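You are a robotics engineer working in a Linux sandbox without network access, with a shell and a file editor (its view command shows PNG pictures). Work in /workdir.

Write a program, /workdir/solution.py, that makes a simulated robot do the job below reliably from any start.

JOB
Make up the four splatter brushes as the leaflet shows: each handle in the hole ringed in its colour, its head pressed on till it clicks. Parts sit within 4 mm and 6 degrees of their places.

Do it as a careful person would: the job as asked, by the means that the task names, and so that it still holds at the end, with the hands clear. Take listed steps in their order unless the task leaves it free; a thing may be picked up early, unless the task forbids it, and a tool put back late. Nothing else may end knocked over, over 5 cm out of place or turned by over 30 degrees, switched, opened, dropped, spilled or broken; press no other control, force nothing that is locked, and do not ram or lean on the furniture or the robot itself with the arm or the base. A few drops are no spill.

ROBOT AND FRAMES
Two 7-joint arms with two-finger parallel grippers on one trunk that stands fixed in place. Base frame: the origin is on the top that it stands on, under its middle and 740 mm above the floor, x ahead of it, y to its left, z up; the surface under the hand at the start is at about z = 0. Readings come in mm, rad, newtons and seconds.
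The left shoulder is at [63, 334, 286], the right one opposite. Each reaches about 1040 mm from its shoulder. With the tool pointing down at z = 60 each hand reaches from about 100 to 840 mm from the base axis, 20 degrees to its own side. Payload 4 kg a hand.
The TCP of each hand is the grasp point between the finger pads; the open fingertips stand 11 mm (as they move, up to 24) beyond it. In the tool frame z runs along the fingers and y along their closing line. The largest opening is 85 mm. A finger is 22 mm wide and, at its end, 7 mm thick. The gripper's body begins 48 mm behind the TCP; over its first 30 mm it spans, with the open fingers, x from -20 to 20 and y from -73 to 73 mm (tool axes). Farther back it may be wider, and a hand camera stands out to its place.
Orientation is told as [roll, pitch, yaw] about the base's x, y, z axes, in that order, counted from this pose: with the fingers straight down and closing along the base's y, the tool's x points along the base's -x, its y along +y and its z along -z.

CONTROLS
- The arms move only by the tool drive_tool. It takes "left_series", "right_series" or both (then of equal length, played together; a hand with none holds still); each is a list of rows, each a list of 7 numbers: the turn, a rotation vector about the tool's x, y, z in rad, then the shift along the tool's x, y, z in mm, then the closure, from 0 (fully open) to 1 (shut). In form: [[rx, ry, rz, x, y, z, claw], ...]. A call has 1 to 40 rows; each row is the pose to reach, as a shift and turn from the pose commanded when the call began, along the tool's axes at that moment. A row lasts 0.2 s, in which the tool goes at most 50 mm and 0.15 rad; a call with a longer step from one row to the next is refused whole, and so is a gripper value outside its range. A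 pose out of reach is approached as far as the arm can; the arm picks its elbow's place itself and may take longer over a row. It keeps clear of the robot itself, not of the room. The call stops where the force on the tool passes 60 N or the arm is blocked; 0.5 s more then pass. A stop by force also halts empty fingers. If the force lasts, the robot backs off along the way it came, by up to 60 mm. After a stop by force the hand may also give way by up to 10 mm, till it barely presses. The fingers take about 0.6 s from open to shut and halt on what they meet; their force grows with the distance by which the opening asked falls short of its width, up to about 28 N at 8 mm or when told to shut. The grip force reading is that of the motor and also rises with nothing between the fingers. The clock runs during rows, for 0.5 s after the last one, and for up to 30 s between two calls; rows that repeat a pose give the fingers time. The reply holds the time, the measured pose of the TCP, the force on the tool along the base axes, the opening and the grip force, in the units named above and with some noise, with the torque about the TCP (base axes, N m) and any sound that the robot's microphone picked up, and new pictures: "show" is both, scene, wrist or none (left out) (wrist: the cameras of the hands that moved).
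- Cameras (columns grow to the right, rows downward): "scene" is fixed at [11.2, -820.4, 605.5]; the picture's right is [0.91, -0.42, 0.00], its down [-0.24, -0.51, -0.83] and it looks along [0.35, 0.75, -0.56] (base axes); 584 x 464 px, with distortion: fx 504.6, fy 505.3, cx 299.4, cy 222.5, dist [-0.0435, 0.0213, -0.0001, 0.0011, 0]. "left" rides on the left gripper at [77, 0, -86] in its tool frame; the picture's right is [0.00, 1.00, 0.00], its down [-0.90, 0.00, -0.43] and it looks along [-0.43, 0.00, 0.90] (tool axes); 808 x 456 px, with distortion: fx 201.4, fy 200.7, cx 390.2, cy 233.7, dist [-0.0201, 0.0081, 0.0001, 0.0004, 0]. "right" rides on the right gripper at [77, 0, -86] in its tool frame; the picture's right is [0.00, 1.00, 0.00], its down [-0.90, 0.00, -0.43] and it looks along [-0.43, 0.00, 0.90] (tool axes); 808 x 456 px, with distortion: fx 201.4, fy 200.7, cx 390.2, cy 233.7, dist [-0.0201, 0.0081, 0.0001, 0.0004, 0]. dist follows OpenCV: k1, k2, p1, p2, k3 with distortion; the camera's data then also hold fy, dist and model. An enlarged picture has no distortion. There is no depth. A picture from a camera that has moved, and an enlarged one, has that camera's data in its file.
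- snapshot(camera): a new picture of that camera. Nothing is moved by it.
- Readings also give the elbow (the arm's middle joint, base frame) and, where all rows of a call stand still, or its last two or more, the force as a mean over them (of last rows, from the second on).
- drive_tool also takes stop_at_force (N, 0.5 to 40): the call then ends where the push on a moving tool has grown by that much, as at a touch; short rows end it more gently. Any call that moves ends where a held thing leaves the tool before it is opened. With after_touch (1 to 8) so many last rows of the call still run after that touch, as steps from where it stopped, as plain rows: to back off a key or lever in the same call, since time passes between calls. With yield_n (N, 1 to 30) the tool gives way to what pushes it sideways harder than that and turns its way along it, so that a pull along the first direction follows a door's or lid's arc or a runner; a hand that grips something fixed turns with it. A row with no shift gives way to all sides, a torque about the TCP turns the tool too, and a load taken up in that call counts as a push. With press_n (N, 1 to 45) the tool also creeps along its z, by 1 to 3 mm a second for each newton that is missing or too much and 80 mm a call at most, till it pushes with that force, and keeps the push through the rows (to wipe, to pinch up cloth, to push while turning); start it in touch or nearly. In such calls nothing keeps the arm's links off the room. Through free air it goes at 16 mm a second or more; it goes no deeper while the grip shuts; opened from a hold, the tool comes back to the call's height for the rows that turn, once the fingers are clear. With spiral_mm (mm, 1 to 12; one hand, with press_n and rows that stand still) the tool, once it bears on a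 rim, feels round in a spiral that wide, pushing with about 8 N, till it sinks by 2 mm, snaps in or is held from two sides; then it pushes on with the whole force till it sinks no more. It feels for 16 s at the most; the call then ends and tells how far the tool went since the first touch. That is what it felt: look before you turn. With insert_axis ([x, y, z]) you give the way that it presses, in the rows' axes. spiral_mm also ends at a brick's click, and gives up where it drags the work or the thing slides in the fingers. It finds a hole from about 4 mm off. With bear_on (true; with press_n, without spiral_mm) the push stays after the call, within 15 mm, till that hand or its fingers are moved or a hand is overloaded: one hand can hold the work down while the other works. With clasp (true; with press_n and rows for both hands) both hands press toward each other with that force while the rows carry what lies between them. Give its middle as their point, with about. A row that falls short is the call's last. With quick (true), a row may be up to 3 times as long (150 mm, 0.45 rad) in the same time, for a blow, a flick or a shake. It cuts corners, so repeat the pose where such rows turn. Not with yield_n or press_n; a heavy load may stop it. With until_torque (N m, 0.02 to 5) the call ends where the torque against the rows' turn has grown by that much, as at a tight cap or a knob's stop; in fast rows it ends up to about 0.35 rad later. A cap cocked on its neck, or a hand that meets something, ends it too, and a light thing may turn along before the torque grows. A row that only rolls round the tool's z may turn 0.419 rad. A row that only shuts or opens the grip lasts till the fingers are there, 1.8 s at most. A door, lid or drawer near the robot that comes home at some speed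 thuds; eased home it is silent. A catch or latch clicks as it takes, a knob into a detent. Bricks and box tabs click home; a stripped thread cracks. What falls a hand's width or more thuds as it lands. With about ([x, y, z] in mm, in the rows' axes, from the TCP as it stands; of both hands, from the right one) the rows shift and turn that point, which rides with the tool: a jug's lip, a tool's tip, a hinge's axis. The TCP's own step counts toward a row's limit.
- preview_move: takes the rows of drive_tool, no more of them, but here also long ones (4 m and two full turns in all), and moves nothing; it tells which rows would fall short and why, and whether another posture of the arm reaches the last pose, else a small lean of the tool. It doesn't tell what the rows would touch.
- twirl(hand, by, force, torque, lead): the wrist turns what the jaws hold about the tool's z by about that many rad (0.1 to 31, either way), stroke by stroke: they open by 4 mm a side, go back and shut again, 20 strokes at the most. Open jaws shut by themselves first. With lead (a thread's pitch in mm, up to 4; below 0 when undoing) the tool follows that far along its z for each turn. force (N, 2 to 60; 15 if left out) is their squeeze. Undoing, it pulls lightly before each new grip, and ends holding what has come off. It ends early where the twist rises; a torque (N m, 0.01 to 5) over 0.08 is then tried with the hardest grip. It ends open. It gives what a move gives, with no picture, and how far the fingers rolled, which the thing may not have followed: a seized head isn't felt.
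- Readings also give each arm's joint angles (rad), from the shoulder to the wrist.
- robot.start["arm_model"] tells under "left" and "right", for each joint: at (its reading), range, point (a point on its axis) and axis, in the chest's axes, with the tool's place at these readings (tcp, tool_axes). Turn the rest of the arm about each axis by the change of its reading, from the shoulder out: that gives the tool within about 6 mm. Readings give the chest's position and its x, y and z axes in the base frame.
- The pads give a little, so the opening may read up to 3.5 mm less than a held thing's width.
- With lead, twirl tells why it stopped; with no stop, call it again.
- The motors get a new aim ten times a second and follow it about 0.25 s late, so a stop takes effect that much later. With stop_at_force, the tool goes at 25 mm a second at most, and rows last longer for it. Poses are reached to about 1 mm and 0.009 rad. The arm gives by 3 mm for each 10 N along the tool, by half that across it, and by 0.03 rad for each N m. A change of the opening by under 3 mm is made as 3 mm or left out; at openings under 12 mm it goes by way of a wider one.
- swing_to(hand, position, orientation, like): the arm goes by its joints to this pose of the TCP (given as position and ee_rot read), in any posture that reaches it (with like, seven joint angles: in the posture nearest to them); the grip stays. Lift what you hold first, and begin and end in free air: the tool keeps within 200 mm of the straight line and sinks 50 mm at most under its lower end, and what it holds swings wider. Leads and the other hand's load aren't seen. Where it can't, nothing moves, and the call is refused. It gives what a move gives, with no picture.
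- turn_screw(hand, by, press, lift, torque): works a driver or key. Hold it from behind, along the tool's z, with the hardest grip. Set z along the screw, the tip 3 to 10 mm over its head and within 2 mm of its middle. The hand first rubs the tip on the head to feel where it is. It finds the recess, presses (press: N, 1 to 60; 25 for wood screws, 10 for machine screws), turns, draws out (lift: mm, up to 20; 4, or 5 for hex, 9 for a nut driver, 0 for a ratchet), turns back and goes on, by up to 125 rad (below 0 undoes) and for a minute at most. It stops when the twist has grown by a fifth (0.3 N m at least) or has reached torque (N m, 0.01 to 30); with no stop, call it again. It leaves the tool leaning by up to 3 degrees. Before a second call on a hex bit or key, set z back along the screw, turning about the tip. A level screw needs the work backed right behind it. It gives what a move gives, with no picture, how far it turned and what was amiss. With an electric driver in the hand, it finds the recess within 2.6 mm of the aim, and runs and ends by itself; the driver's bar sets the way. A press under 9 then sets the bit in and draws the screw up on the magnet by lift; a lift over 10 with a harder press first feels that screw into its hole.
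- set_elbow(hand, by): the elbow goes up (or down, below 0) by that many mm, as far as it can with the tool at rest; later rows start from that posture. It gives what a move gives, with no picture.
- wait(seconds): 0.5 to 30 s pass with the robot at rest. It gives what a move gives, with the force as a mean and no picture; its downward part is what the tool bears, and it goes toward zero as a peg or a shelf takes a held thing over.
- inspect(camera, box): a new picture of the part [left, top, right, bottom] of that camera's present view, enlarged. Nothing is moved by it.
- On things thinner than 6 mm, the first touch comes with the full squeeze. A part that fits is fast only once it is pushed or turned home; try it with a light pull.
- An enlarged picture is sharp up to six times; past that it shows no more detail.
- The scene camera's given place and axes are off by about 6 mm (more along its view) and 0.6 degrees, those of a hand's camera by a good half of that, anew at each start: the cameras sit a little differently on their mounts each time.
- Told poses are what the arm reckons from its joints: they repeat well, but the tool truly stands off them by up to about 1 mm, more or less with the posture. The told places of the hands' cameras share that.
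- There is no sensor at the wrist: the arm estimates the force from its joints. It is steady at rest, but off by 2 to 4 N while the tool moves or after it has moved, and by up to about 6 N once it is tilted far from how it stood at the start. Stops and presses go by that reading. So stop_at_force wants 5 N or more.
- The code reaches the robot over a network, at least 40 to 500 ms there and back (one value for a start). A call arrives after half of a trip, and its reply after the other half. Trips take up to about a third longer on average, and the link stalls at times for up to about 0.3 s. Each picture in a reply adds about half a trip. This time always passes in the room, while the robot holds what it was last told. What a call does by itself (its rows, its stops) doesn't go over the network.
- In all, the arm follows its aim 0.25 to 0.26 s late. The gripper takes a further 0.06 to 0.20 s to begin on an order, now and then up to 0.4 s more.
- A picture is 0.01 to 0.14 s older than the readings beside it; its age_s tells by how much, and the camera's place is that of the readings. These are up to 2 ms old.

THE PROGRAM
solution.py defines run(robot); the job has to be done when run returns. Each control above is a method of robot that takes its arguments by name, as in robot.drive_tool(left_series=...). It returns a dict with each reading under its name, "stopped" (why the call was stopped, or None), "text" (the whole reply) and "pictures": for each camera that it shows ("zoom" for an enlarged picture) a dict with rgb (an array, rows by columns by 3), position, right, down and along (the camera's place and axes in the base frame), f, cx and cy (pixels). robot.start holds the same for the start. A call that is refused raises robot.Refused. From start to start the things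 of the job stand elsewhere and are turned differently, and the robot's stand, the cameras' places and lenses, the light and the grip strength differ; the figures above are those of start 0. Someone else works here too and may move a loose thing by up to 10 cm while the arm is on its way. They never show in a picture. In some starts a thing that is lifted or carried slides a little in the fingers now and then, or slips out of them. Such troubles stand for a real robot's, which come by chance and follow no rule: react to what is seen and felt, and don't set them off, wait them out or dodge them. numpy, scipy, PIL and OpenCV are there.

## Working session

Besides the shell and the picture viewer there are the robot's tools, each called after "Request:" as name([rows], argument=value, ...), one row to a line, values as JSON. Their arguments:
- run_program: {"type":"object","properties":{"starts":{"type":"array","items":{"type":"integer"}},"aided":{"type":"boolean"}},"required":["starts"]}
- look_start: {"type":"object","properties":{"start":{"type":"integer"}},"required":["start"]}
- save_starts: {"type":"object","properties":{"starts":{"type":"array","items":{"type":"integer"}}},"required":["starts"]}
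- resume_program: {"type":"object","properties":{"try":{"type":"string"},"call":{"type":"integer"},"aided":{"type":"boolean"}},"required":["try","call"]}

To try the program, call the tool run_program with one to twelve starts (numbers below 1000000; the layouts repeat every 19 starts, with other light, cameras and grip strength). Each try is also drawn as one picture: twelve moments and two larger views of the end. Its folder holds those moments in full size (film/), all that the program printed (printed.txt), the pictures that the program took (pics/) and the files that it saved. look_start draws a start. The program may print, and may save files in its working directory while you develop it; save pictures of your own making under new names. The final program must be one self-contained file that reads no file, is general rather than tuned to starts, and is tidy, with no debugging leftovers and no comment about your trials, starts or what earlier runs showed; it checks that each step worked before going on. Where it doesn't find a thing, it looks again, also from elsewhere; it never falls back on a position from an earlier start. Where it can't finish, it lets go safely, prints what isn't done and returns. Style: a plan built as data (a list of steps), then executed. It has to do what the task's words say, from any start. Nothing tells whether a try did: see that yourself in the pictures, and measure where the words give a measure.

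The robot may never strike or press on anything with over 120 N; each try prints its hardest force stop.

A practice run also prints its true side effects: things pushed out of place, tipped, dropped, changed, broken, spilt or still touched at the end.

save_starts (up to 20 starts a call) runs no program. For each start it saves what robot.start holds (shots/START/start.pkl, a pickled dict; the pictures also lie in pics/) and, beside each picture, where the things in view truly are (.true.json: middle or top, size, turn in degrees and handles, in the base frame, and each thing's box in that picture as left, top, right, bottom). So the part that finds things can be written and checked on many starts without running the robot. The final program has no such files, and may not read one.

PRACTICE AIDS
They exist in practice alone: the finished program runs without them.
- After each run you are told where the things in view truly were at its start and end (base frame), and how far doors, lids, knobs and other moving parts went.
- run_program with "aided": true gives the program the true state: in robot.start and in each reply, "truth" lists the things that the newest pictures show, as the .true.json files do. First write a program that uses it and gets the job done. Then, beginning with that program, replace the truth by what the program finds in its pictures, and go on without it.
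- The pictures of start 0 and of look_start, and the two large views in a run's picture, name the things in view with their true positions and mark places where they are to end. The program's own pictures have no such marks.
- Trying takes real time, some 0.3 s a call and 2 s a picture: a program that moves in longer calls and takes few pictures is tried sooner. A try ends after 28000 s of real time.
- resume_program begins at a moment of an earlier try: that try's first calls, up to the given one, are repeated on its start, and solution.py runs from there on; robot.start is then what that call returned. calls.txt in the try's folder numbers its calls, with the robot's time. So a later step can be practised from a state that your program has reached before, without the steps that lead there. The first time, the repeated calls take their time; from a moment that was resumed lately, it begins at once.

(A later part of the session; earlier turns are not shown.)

```bash
cd /workdir && ls runs | tail -12 && for r in runs/02[3-7]*; do echo == $r; tail -22 $r/printed.txt | cut -c1-220; done; cat runs/022_start4/printed.txt | cut -c1-200 | head -120
```

```text
016_start18
017_start4
018_start4
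019_start4
020_start4
021_start4
022_start4
023_start4
024_start4
025_start4
026_start4
027_start4
== runs/023_start4
1 0.0 [-0.6  0.6  2.2] 18.3 23.7 [317.0, -24.0, 148.0] []
2 -0.1 [-0.8  0.2  4. ] 18.3 23.8 [317.0, -24.0, 148.0] []
3 -0.3 [-0.9  0.4  6.1] 18.3 24.0 [317.0, -24.0, 148.0] []
4 -0.5 [-0.7  0.4  7.7] 18.3 23.8 [317.0, -24.0, 148.0] []
5 -0.5 [-0.8  0.4  7.7] 18.3 24.6 [317.0, -24.0, 148.0] []
6 -1.1 [-0.8  0.4  9.1] 18.3 24.2 [318.0, -24.0, 147.0] []
7 -1.6 [-1.1  0.3 11.4] 18.3 24.1 [318.0, -24.0, 147.0] []
8 -1.8 [-1.   0.3 12.3] 18.3 23.9 [318.0, -23.0, 146.0] []
9 -5.8 [-1.1  0.4  7.1] 18.3 23.4 [318.0, -24.0, 143.0] ['heard: snap']
10 -5.9 [-1.   0.3  8.4] 18.3 23.7 [318.0, -24.0, 143.0] []
11 -5.9 [-1.3  0.3 10.3] 18.3 23.4 [319.0, -23.0, 143.0] []
12 -6.1 [-1.  -0.3 12.3] 18.3 23.9 [319.0, -22.0, 143.0] []
13 -6.5 [-1.3 -0.3 13.2] 18.3 23.6 [319.0, -22.0, 143.0] []
14 -7.0 [-1.   0.  13.2] 18.3 24.0 [319.0, -22.0, 143.0] []
15 -8.6 [-0.9 -0.3 13.1] 18.3 24.1 [319.0, -22.0, 143.0] []
16 -9.4 [-1.1  0.  13.3] 18.3 23.3 [319.0, -22.0, 143.0] []
== runs/024_start4
   slide 5 [-0.9  0.5  4.6] left [-1.1  0.4  0.3] [-0.07  0.09  0.17] [-0.7  0.9 -2.2]
[(14, 16.7), (18, 16.7), (21, 13.3), (24, 9.9), (27, 7.8), (30, 4.7), (34, 4.7), (38, 4.7), (44, 4.3), (50, 2.8)]
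1 a 33.8 [-1.2  0.4  4.4] 4.7 21.2 []
2 a 33.0 [-1.5  0.4  9.6] 4.7 21.0 []
3 a 32.2 [-1.8 -0.1 12.9] 4.7 21.5 []
4 a 28.6 [-1.6  0.3  9.9] 4.7 21.3 ['heard: snap']
5 a 28.4 [-1.3  0.2 15.4] 4.7 21.3 []
6 a 28.0 [-1.5 -0.3 19.5] 4.7 20.8 []
7 a 26.4 [-1.3 -0.7 21.9] 4.7 21.1 []
8 a 26.3 [-1.2 -0.6 26.2] 4.7 20.8 []
9 a 26.2 [-1.3 -1.1 31.8] 4.7 21.0 []
10 a 26.1 [-1.  -1.  36.3] 4.7 21.3 []
11 a 25.9 [-0.9 -1.5 40.6] 4.7 21.4 []
12 a 25.9 [-1.9 -2.  47.2] 4.7 21.7 []
13 a 25.8 [-2.1 -2.4 51.5] 4.7 21.5 []
14 a 25.8 [-2.4 -3.7 58.3] 4.7 21.3 []
== runs/025_start4
[(14, 16.7), (18, 16.7), (21, 15.2), (24, 13.6), (27, 12.1), (30, 9.9), (34, 9.9), (38, 9.9), (44, 8.7), (50, 6.5)]
1 a 33.9 [-1.4 -0.9  2.4] 9.9 23.4 []
2 a 33.7 [-1.3 -1.1  6.4] 9.9 23.8 []
3 a 33.3 [-1.6 -1.1  8.5] 9.9 24.4 []
4 a 32.3 [-1.4 -1.1 11.4] 9.9 23.5 []
5 a 27.3 [-1.9 -0.8  8.4] 9.6 23.4 ['heard: snap']
6 a 27.0 [-2.1 -1.1 10.7] 9.6 24.1 []
7 a 26.8 [-1.9 -1.3 13.2] 9.6 23.8 []
8 a 26.1 [-1.8 -1.6 16.3] 9.6 23.6 []
9 a 25.9 [-1.8 -1.5 19.2] 9.6 23.9 []
10 a 25.4 [-1.7 -1.1 21.2] 9.6 23.6 []
11 a 24.6 [-2.3 -1.3 23.1] 9.9 23.6 []
12 a 24.4 [-2.4 -1.5 25.8] 9.9 23.4 []
13 a 24.2 [-2.8 -1.8 30. ] 9.9 24.1 []
14 a 24.1 [-3.  -2.  32.8] 9.9 23.8 []
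== runs/026_start4
   slide 29 [-0.2  0.8  5.7] left [ 0.1  1.3 -0.4] [-0.34  0.24  0.06] [-0.9  0.2 -1.5]
[(3, 18.0), (8, 18.0), (10, 18.0), (14, 17.7), (21, 18.0), (27, 18.0), (30, 18.0), (34, 18.0), (38, 18.3), (44, 18.3)]
1 a 10.9 [-0.8  0.2  4.8] 18.0 24.6 []
2 a 10.5 [-0.8  0.1  8.3] 18.0 23.8 []
3 a 9.6 [-1.2 -0.2 11.8] 18.0 24.0 []
4 a 5.5 [-0.3  0.7  7.9] 18.0 23.9 ['heard: snap']
5 a 5.3 [-0.7 -0.1 13.5] 18.0 24.0 []
6 a 4.9 [-1.3 -0.5 17. ] 18.0 23.6 []
7 a 2.2 [-0.3  0.2 15.9] 17.7 23.3 []
8 a 0.7 [-0.7 -0.2 18.2] 17.1 24.1 []
9 a -1.4 [-0.8 -0.2 19.8] 16.7 23.5 []
10 a -3.8 [-0.5  0.  19.6] 16.7 24.4 []
11 a -6.9 [-0.3  0.5 17.2] 16.7 24.2 []
12 a -7.3 [-0.8 -0.8 22.3] 16.7 23.9 []
13 a -11.9 [-0.3  0.2 18.1] 16.7 23.5 []
14 a -12.3 [-1.3 -0.6 22.5] 16.7 23.6 []
15 a -13.5 [-1.1 -0.1 24. ] 16.7 24.0 []
16 a -13.6 [-1.4 -1.  28.7] 16.7 24.3 []
== runs/027_start4
[(3, 18.3), (8, 18.3), (10, 18.3), (14, 16.7), (21, 12.7), (27, 7.1), (30, 4.0), (34, 3.7), (38, 3.1), (44, 2.8)]
1 a 30.9 [-1.1 -0.2  4. ] 4.0 19.6 []
2 a 30.4 [-1.3 -0.6  8.1] 4.0 20.2 []
3 a 29.9 [-1.4 -0.5 10.4] 4.0 19.8 []
4 a 25.7 [-1.1 -0.7  8.5] 4.0 19.9 ['heard: snap']
5 a 25.6 [-1.5 -0.9 13.1] 4.0 19.9 []
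6 a 25.6 [-1.4 -0.7 15.9] 4.0 20.0 []
7 a 25.2 [-1.7 -1.  20.4] 4.0 20.0 []
8 a 25.3 [-1.8 -1.2 23.1] 4.0 19.5 []
9 a 25.2 [-1.4 -1.1 25.5] 4.0 20.3 []
10 a 25.0 [-1.5 -1.4 30. ] 4.0 20.0 []
11 a 25.1 [-2.  -1.5 33.1] 4.0 19.9 []
12 a 24.9 [-2.4 -2.6 37.9] 4.0 20.0 []
[20 p6 50s] calibrated stand 0.0 at [387.1  33.1   0. ] tilt 0.0 yaw 38.5 err [0.1 0.1] true tilt 0 yaw 39.0
[24 p8 66s] examine red [0.53 1.04 1.   1.  ] at [384.7 298.3  24.3] tilt 89.3 yaw -12.6 err [-0.3  0.3 -0.7] true tilt 90 yaw 168.0
[28 p9 78s] pregrasp red [ 0.54  0.4  28.    0.68 -0.04 -0.65] at [385.4 298.8  24.3] tilt 89.3 yaw -12.6 err [ 0.4  0.8 -0.7] true tilt 90 yaw 168.0
[30 p9 82s] shut red [13.9 -0.5 -1.3 -1.1] at [385.4 298.8  24.3] tilt 89.3 yaw -12.6 err [ 0.4 -0.2 -1.7] true tilt 90 yaw 168.0
[35 p10 98s] gauge red [ 0.75  0.72  0.55  0.27  0.48  0.47  0.56  0.74  0.36  0.27 -0.6  -0.05  0.58  0.05] at [316.7 -22.7 131.7] tilt 0.5 yaw 112.4 err [ 1.7  0.3 -0.3] true tilt 1 yaw 16.0
   slide 37 [ -0.36  -0.34 -42.42] left [-0.46 -0.24 -2.52] [-0.16  0.08 -0.18] [-1.5  0.6  9.9]
[37 p10 104s] insert red [ 0.   -0.48 -1.5   0.6   9.9 ] at [318.2 -22.9  73.4] tilt 0.2 yaw 112.6 err [1.2 1.1 0.4] true tilt 0 yaw 16.0
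[47 p13 130s] upright red 0.27 at [316.9 -23.9  73.1] tilt 0.4 yaw 112.6 err [-0.1  0.1 -0.9] true tilt 0 yaw 16.0
[52 p15 142s] examine blue [0.42 1.04 1.   1.  ] at [283.4 321.2  24.7] tilt 89.1 yaw -12.4 err [-0.6  0.2 -0.3] true tilt 90 yaw 168.0
[58 p16 158s] pregrasp blue [ 0.48  0.4  28.    0.48 -0.    0.16] at [283.7 321.   24.7] tilt 89.1 yaw -12.6 err [-0.3 -0.  -0.3] true tilt 90 yaw 168.0
[60 p16 162s] shut blue [13.9 -1.4 -0.6 -0.9] at [283.7 321.   24.7] tilt 89.1 yaw -12.6 err [-0.3 -0.  -0.3] true tilt 90 yaw 168.0
[66 p17 176s] gauge blue [ 0.73  0.7   0.72  0.28  0.3   0.45  0.5   0.73 -0.61  0.17  0.84 -0.15 -0.53  0.15] at [363.8  13.1 131.3] tilt 0.4 yaw -22.5 err [-0.2 -0.9 -0.7] true tilt 1 yaw -117.0
   slide 68 [  0.35   0.08 -43.22] left [ 0.55  0.08 -2.42] [-0.09 -0.19  0.16] [0.  0.1 4.3]
[68 p17 181s] insert blue [ 0.   -0.58  0.    0.1   4.3 ] at [363.6  13.8  73.3] tilt 0.2 yaw -22.7 err [-0.4 -0.2 -0.7] true tilt 1 yaw -118.0
[78 p20 207s] upright blue 0.25 at [362.7  13.8  73.7] tilt 0.6 yaw -22.7 err [-0.3 -0.2 -0.3] true tilt 0 yaw -118.0
[82 p22 219s] examine black [0.4  0.97 1.   1.  ] at [435.7 287.4  24.3] tilt 89.1 yaw -12.5 err [-0.3  0.4 -0.7] true tilt 90 yaw 168.0
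[86 p23 229s] pregrasp black [ 0.43  0.4  28.    0.6  -0.05 -0.05] at [436.3 287.3  24.2] tilt 89.1 yaw -12.5 err [ 0.3  0.3 -0.8] true tilt 90 yaw 168.0
[88 p23 233s] shut black [13.9  0.7 -0.9 -0.7] at [436.3 287.3  24.2] tilt 89.1 yaw -12.5 err [ 0.3  0.3 -0.8] true tilt 90 yaw 168.0
[93 p24 246s] gauge black [ 0.78  0.73  0.77  0.57  0.4   0.45  0.57  0.77 -0.06  0.27  0.54 -0.15 -0.19  0.15] at [410.8  51.3 131.2] tilt 0.3 yaw -22.4 err [-0.2 -0.7  0.2] true tilt 1 yaw -119.0
   slide 95 [  0.46  -0.26 -42.06] left [ 1.06 -0.06 -2.16] [0.27 0.07 0.23] [-2.9 -1.5  5.4]
[95 p24 251s] insert black [ 0.   -0.84 -2.9  -1.5   5.4 ] at [410.2  51.6  73.1] tilt 0.3 yaw -22.6 err [-0.8 -0.4  0.1] true tilt 0 yaw -119.0
[105 p27 277s] upright black 0.26 at [410.3  51.8  73.5] tilt 0.6 yaw -22.6 err [-0.7 -0.2 -0.5] true tilt 0 yaw -119.0
[109 p29 289s] examine yellow [0.33 1.01 1.   1.  ] at [334.6 310.2  26.5] tilt 91.1 yaw -13.0 err [-0.4  0.2  1.5] true tilt 90 yaw 168.0
[112 p30 299s] pregrasp yellow [ 0.32  0.4  28.   -0.36  0.02  0.51] at [334.4 309.7  26.5] tilt 91.1 yaw -12.7 err [-0.6 -0.3  1.5] true tilt 90 yaw 168.0
[114 p30 303s] shut yellow [13.9 -0.3  0.5 -1.4] at [334.4 309.7  26.5] tilt 91.1 yaw -12.7 err [ 0.4 -0.3  1.5] true tilt 90 yaw 168.0
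[120 p31 317s] gauge yellow [ 0.7   0.69  0.69  0.29  0.42  0.36  0.48  0.7  -3.09  0.12  3.39 -0.14 -2.95  0.12] at [457.4  87.8 131.3] tilt 3.0 yaw 0.0 err [ 0.4 -0.2 -0.7] true tilt 1 yaw -98.0
[122 p32 318s] gauge yellow [ 0.68  0.65  0.67  0.28  0.32  0.39  0.48  0.67  0.16  0.01 -0.17 -0.03  0.36  0.03] at [456.8  88.9 132.6] tilt 0.5 yaw 0.1 err [-0.2 -0.1 -0.4] true tilt 2 yaw -98.0
   slide 124 [  0.6   -0.02 -43.51] left [ 0.9   0.28 -2.11] [ 0.1  -0.11  0.04] [-1.7 -0.7  5.3]
[124 p32 323s] insert yellow [ 0.   -0.89 -1.7  -0.7   5.3 ] at [456.8  88.3  73. ] tilt 0.2 yaw 0.0 err [-0.2 -0.7 -1. ] true tilt 1 yaw -98.0
   slide 127 [ 0.  0. 25.] left [ 1.4 -0.4 -0.3] [-0.   -0.   -0.06] [-2.  -0.2 -1.4]
[135 p35 350s] upright yellow 0.27 at [456.9  89.6  73.8] tilt 0.2 yaw 0.0 err [-0.1 -0.4 -0.2] true tilt 0 yaw -98.0
[154 p42 397s] calibrated stand 0.0 at [387.2  32.9   0.1] tilt 0.0 yaw 38.4 err [ 0.2 -0.1] true tilt 0 yaw 39.0
[160 p45 417s] spot round [ 0.3   0.24  0.32  0.36 -0.74  0.27 -0.02] at [ 383.5 -204.    14.5] tilt 99.2 yaw -158.5 err [ 0.5  0.  -0.5] true tilt 99 yaw 113.0
[166 p48 438s] spot fan [ 0.33  0.28  0.37  0.35 -0.29  0.26 -0.26] at [ 439.4 -311.    15.1] tilt 95.0 yaw -137.5 err [ 0.4 -0.   0.1] true tilt 96 yaw -139.0
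[173 p51 464s] spot flat [ 0.39  0.29  0.32  0.31 -0.73  0.63 -0.5 ] at [ 310.8 -186.3   14.1] tilt 102.0 yaw 9.1 err [-0.2  0.7 -0.9] true tilt 102 yaw 10.0
[179 p54 485s] spot stencil [ 0.24  0.3   0.23  0.23 -0.    0.22 -0.16] at [ 427.5 -162.4   12.9] tilt 79.9 yaw -26.0 err [ 0.5  0.6 -1.1] true tilt 80 yaw 73.0
[185 p57 506s] spot flat [ 0.4   0.29  0.33  0.32 -0.82  0.63 -0.5 ] at [ 310.8 -186.3   14. ] tilt 101.9 yaw 9.3 err [-0.2  0.7 -1. ] true tilt 102 yaw 10.0
[189 p58 521s] pregrasp flat [ 0.33  0.97 28.   -0.26  0.16 -0.76] at [ 310.6 -185.6   14.4] tilt 101.9 yaw 9.6 err [-0.4  1.4 -0.6] true tilt 102 yaw 10.0
[191 p58 525s] shut flat [17.7  2.6  1.4  1. ] at [ 310.6 -185.6   14.4] tilt 101.9 yaw 9.6 err [ 0.6  0.4 -0.6] true tilt 99 yaw 10.0
[196 p59 540s] gauge flat [0.36 0.36 0.13 0.19 0.07 0.1  0.29 0.34 0.6  0.08 1.01 0.14 3.54 0.23] at [ 489.6 -420.6  117.9] tilt 3.8 yaw 135.0 err [ 0.6  0.4 -0.1] true tilt 3 yaw 136.0
[198 p59 547s] down flat [ 1.   -0.06  2.6   2.2   0.8 ] at [ 490.2 -420.3   27.6] tilt 0.3 yaw 135.1 err [ 0.2 -0.3 -0.4] true tilt 1 yaw 136.0
[209 p62 574s] upright flat 0.29 at [ 490.2 -420.3   26.9] tilt 0.9 yaw 134.9 err [ 0.2  0.7 -1.1] true tilt 0 yaw 136.0
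[213 p63 588s] pregrasp flat [ 0.28  0.   32.   -0.16  0.64  0.02] at [ 489.9 -420.9   27. ] tilt 0.9 yaw 135.0 err [-0.1  0.1 -1. ] true tilt 0 yaw 136.0
[215 p63 593s] shut flat [18.3 -0.9 -0.9 -0.8] at [ 489.9 -420.9   27. ] tilt 0.9 yaw 135.0 err [-0.1 -0.9 -1. ] true tilt 1 yaw 136.0
[220 p64 610s] gauge flat [ 0.42  0.36  0.29  0.3   0.21  0.2   0.33  0.35  0.12  0.12 -0.27 -0.01  1.11  0.  ] at [317.2 -23.2 175.6] tilt 0.8 yaw 38.6 err [ 0.2 -0.2 -1.4] true tilt 0 yaw 40.0
[220 p64 610s] spigot red [ 0.28  0.55 -0.54  0.03] at [316.3 -24.2  73.1] tilt 0.4 yaw 112.7 err [-0.7 -0.2 -0.9] true tilt 0 yaw 16.0
[222 p64 615s] mount flat [ 1.    4.67 -0.7   0.6   0.9 ] at [316.2 -24.1 147.2] tilt 0.2 yaw 38.6 err [ 0.2 -0.1 -0.8] true tilt 1 yaw 40.0
t: 615.0
left_position: [261.0, 639.5, 420.0]
left_ee_rot: [0.0, 0.0, 0.997]
left_ft_force: [-1.4, -0.2, 0.5]
left_moment: [0.04, -0.29, -0.12]
left_grip_width: 85.2
left_gripper_force: 0.2
left_joint angles: [1.11, -0.49, 1.471, 1.381, 0.501, 1.784, 2.609]
left_elbow: [-16.0, 507.8, 660.1]
right_position: [315.7, -24.7, 149.2]
right_ee_rot: [0.002, -0.021, 0.67]
right_ft_force: [-0.7, 0.6, 0.9]
right_moment: [0.1, -0.2, -0.07]
right_grip_width: 18.3
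right_gripper_force: 23.8
right_joint angles: [0.19, 0.625, -1.018, 1.904, 0.66, 0.965, 2.297]
right_elbow: [298.9, -292.9, 630.1]
right joints allow a turn about the tool's z of: [6.283, -1.222]
chest position: [0.1, -0.1, 285.8]
chest axes: [[1.0, 0.0, 0.0], [0.0, 1.0, 0.0], [0.0, 0.0, 1.0]]
stopped in row 12 (right hand): the force on the tool changed by as much as was asked; the commanded pose now lies on the row's line, as far along as the tool got
   slide 223 [ -0.07   0.1  -16.67] left [-1.97 -1.5  -6.37] [-0.43  0.55 -0.16] [-0.2 -0.5 14. ]
[223 p64 618s] press flat [ 0.   -5.63 -0.2  -0.5  14.  ] at [318.2 -22.5 136.9] tilt 0.7 yaw 38.6 err [-0.8 -0.5 -6.1] true tilt 1 yaw 40.0
t: 618.0
left_position: [260.9, 639.4, 420.0]
left_ee_rot: [0.0, 0.0, 0.997]
left_ft_force: [-1.5, -0.3, 0.4]
left_moment: [0.05, -0.3, -0.13]
left_grip_width: 85.2
left_gripper_force: 0.0
left_joint angles: [1.11, -0.49, 1.471, 1.381, 0.501, 1.784, 2.609]
left_elbow: [-16.0, 507.8, 660.1]
right_position: [317.6, -23.1, 138.9]
right_ee_rot: [0.002, -0.03, 0.669]
right_ft_force: [-0.2, -0.5, 14.0]
right_moment: [0.17, -0.2, -0.01]
right_grip_width: 18.3
right_gripper_force: 23.4
right_joint angles: [0.204, 0.639, -0.997, 1.92, 0.688, 0.934, 2.274]
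right_elbow: [302.8, -288.0, 626.9]
right joints allow a turn about the tool's z of: [6.283, -1.222]
chest position: [0.1, -0.1, 285.8]
chest axes: [[1.0, 0.0, 0.0001], [0.0, 1.0, 0.0], [-0.0001, 0.0, 1.0]]
heard: snap {}
[233 p67 640s] upright flat 0.3 at [316.9 -23.5 142.2] tilt 0.8 yaw 35.0 err [-0.1 -0.5 -0.8] true tilt 1 yaw 41.0
[239 p70 657s] spot stencil [ 0.31  0.23  0.21 -0.08  0.22 -0.19] at [ 427.9 -161.9   13.4] tilt 80.2 yaw -26.5 err [ 0.9  0.1 -0.6] true tilt 80 yaw 73.0
[243 p71 678s] pregrasp stencil [ 0.35  0.   28.   -0.14  0.06  0.08] at [ 427.8 -161.9   13.4] tilt 80.2 yaw -26.4 err [ 0.8  0.1 -0.6] true tilt 80 yaw 73.0
[245 p71 682s] shut stencil [17.7  1.6  1.4 -0.8] at [ 427.8 -161.9   13.4] tilt 80.2 yaw -26.4 err [ 0.8  0.1 -0.6] true tilt 79 yaw 106.0
[250 p72 694s] gauge stencil [0.34 0.32 0.26 0.22 0.14 0.18 0.28 0.28 0.27 0.26 0.5  0.11 1.13 0.17] at [450.6 -80.  115.3] tilt 1.3 yaw 179.9 err [ 0.6 -0.  -0.7] true tilt 1 yaw -80.0
[252 p72 702s] down stencil [ 1.  -0.1  2.   2.2  0.2] at [450.  -79.7  25.6] tilt 0.2 yaw 179.9 err [-0.   0.3 -0.4] true tilt 1 yaw -80.0
[264 p75 732s] upright stencil 0.29 at [449.8 -80.1  24.8] tilt 0.1 yaw 179.9 err [-0.2 -0.1 -1.2] true tilt 0 yaw -80.0
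[268 p76 746s] pregrasp stencil [ 0.33  0.   32.   -0.13  0.04  0.02] at [449.9 -80.1  24.9] tilt 0.1 yaw 179.9 err [-0.1 -0.1 -1.1] true tilt 0 yaw -80.0
[270 p76 750s] shut stencil [18.  -1.5 -0.3 -0.7] at [449.9 -80.1  24.9] tilt 0.1 yaw 179.9 err [-0.1  0.9 -1.1] true tilt 1 yaw -80.0
[274 p77 760s] gauge stencil [ 0.37  0.34  0.25  0.16  0.19  0.16  0.27  0.37 -0.19  0.04 -0.24  0.15  0.18 -0.  ] at [363.7  14.9 173.8] tilt 0.2 yaw 128.5 err [ 0.7  0.9 -1.2] true tilt 0 yaw -131.0
[274 p77 760s] spigot blue [0.27 1.42 0.02 0.01] at [363.4  14.4  73.7] tilt 0.7 yaw -23.0 err [ 0.4  0.4 -0.3] true tilt 0 yaw -118.0
[276 p77 764s] mount stencil [ 1.    3.81 -0.7  -0.1   0.8 ] at [364.3  15.4 144.9] tilt 0.2 yaw 128.4 err [ 0.3  0.4 -1.1] true tilt 0 yaw -131.0
t: 764.4
left_position: [261.0, 639.4, 420.0]
left_ee_rot: [0.0, 0.0, 0.997]
left_ft_force: [-1.7, -0.3, 0.5]
left_moment: [0.05, -0.34, -0.12]
left_grip_width: 85.2
left_gripper_force: 0.0
left_joint angles: [1.11, -0.492, 1.47, 1.381, 0.501, 1.785, 2.609]
left_elbow: [-16.0, 507.8, 660.1]
right_position: [364.4, 15.4, 148.8]
right_ee_rot: [0.004, -0.001, 2.244]
right_ft_force: [-0.7, -0.1, 0.8]
right_moment: [0.03, -0.19, 0.09]
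right_grip_width: 18.0
right_gripper_force: 23.6
right_joint angles: [0.264, 0.749, -0.974, 1.674, 0.681, 1.098, -2.337]
right_elbow: [334.9, -264.9, 598.0]
```

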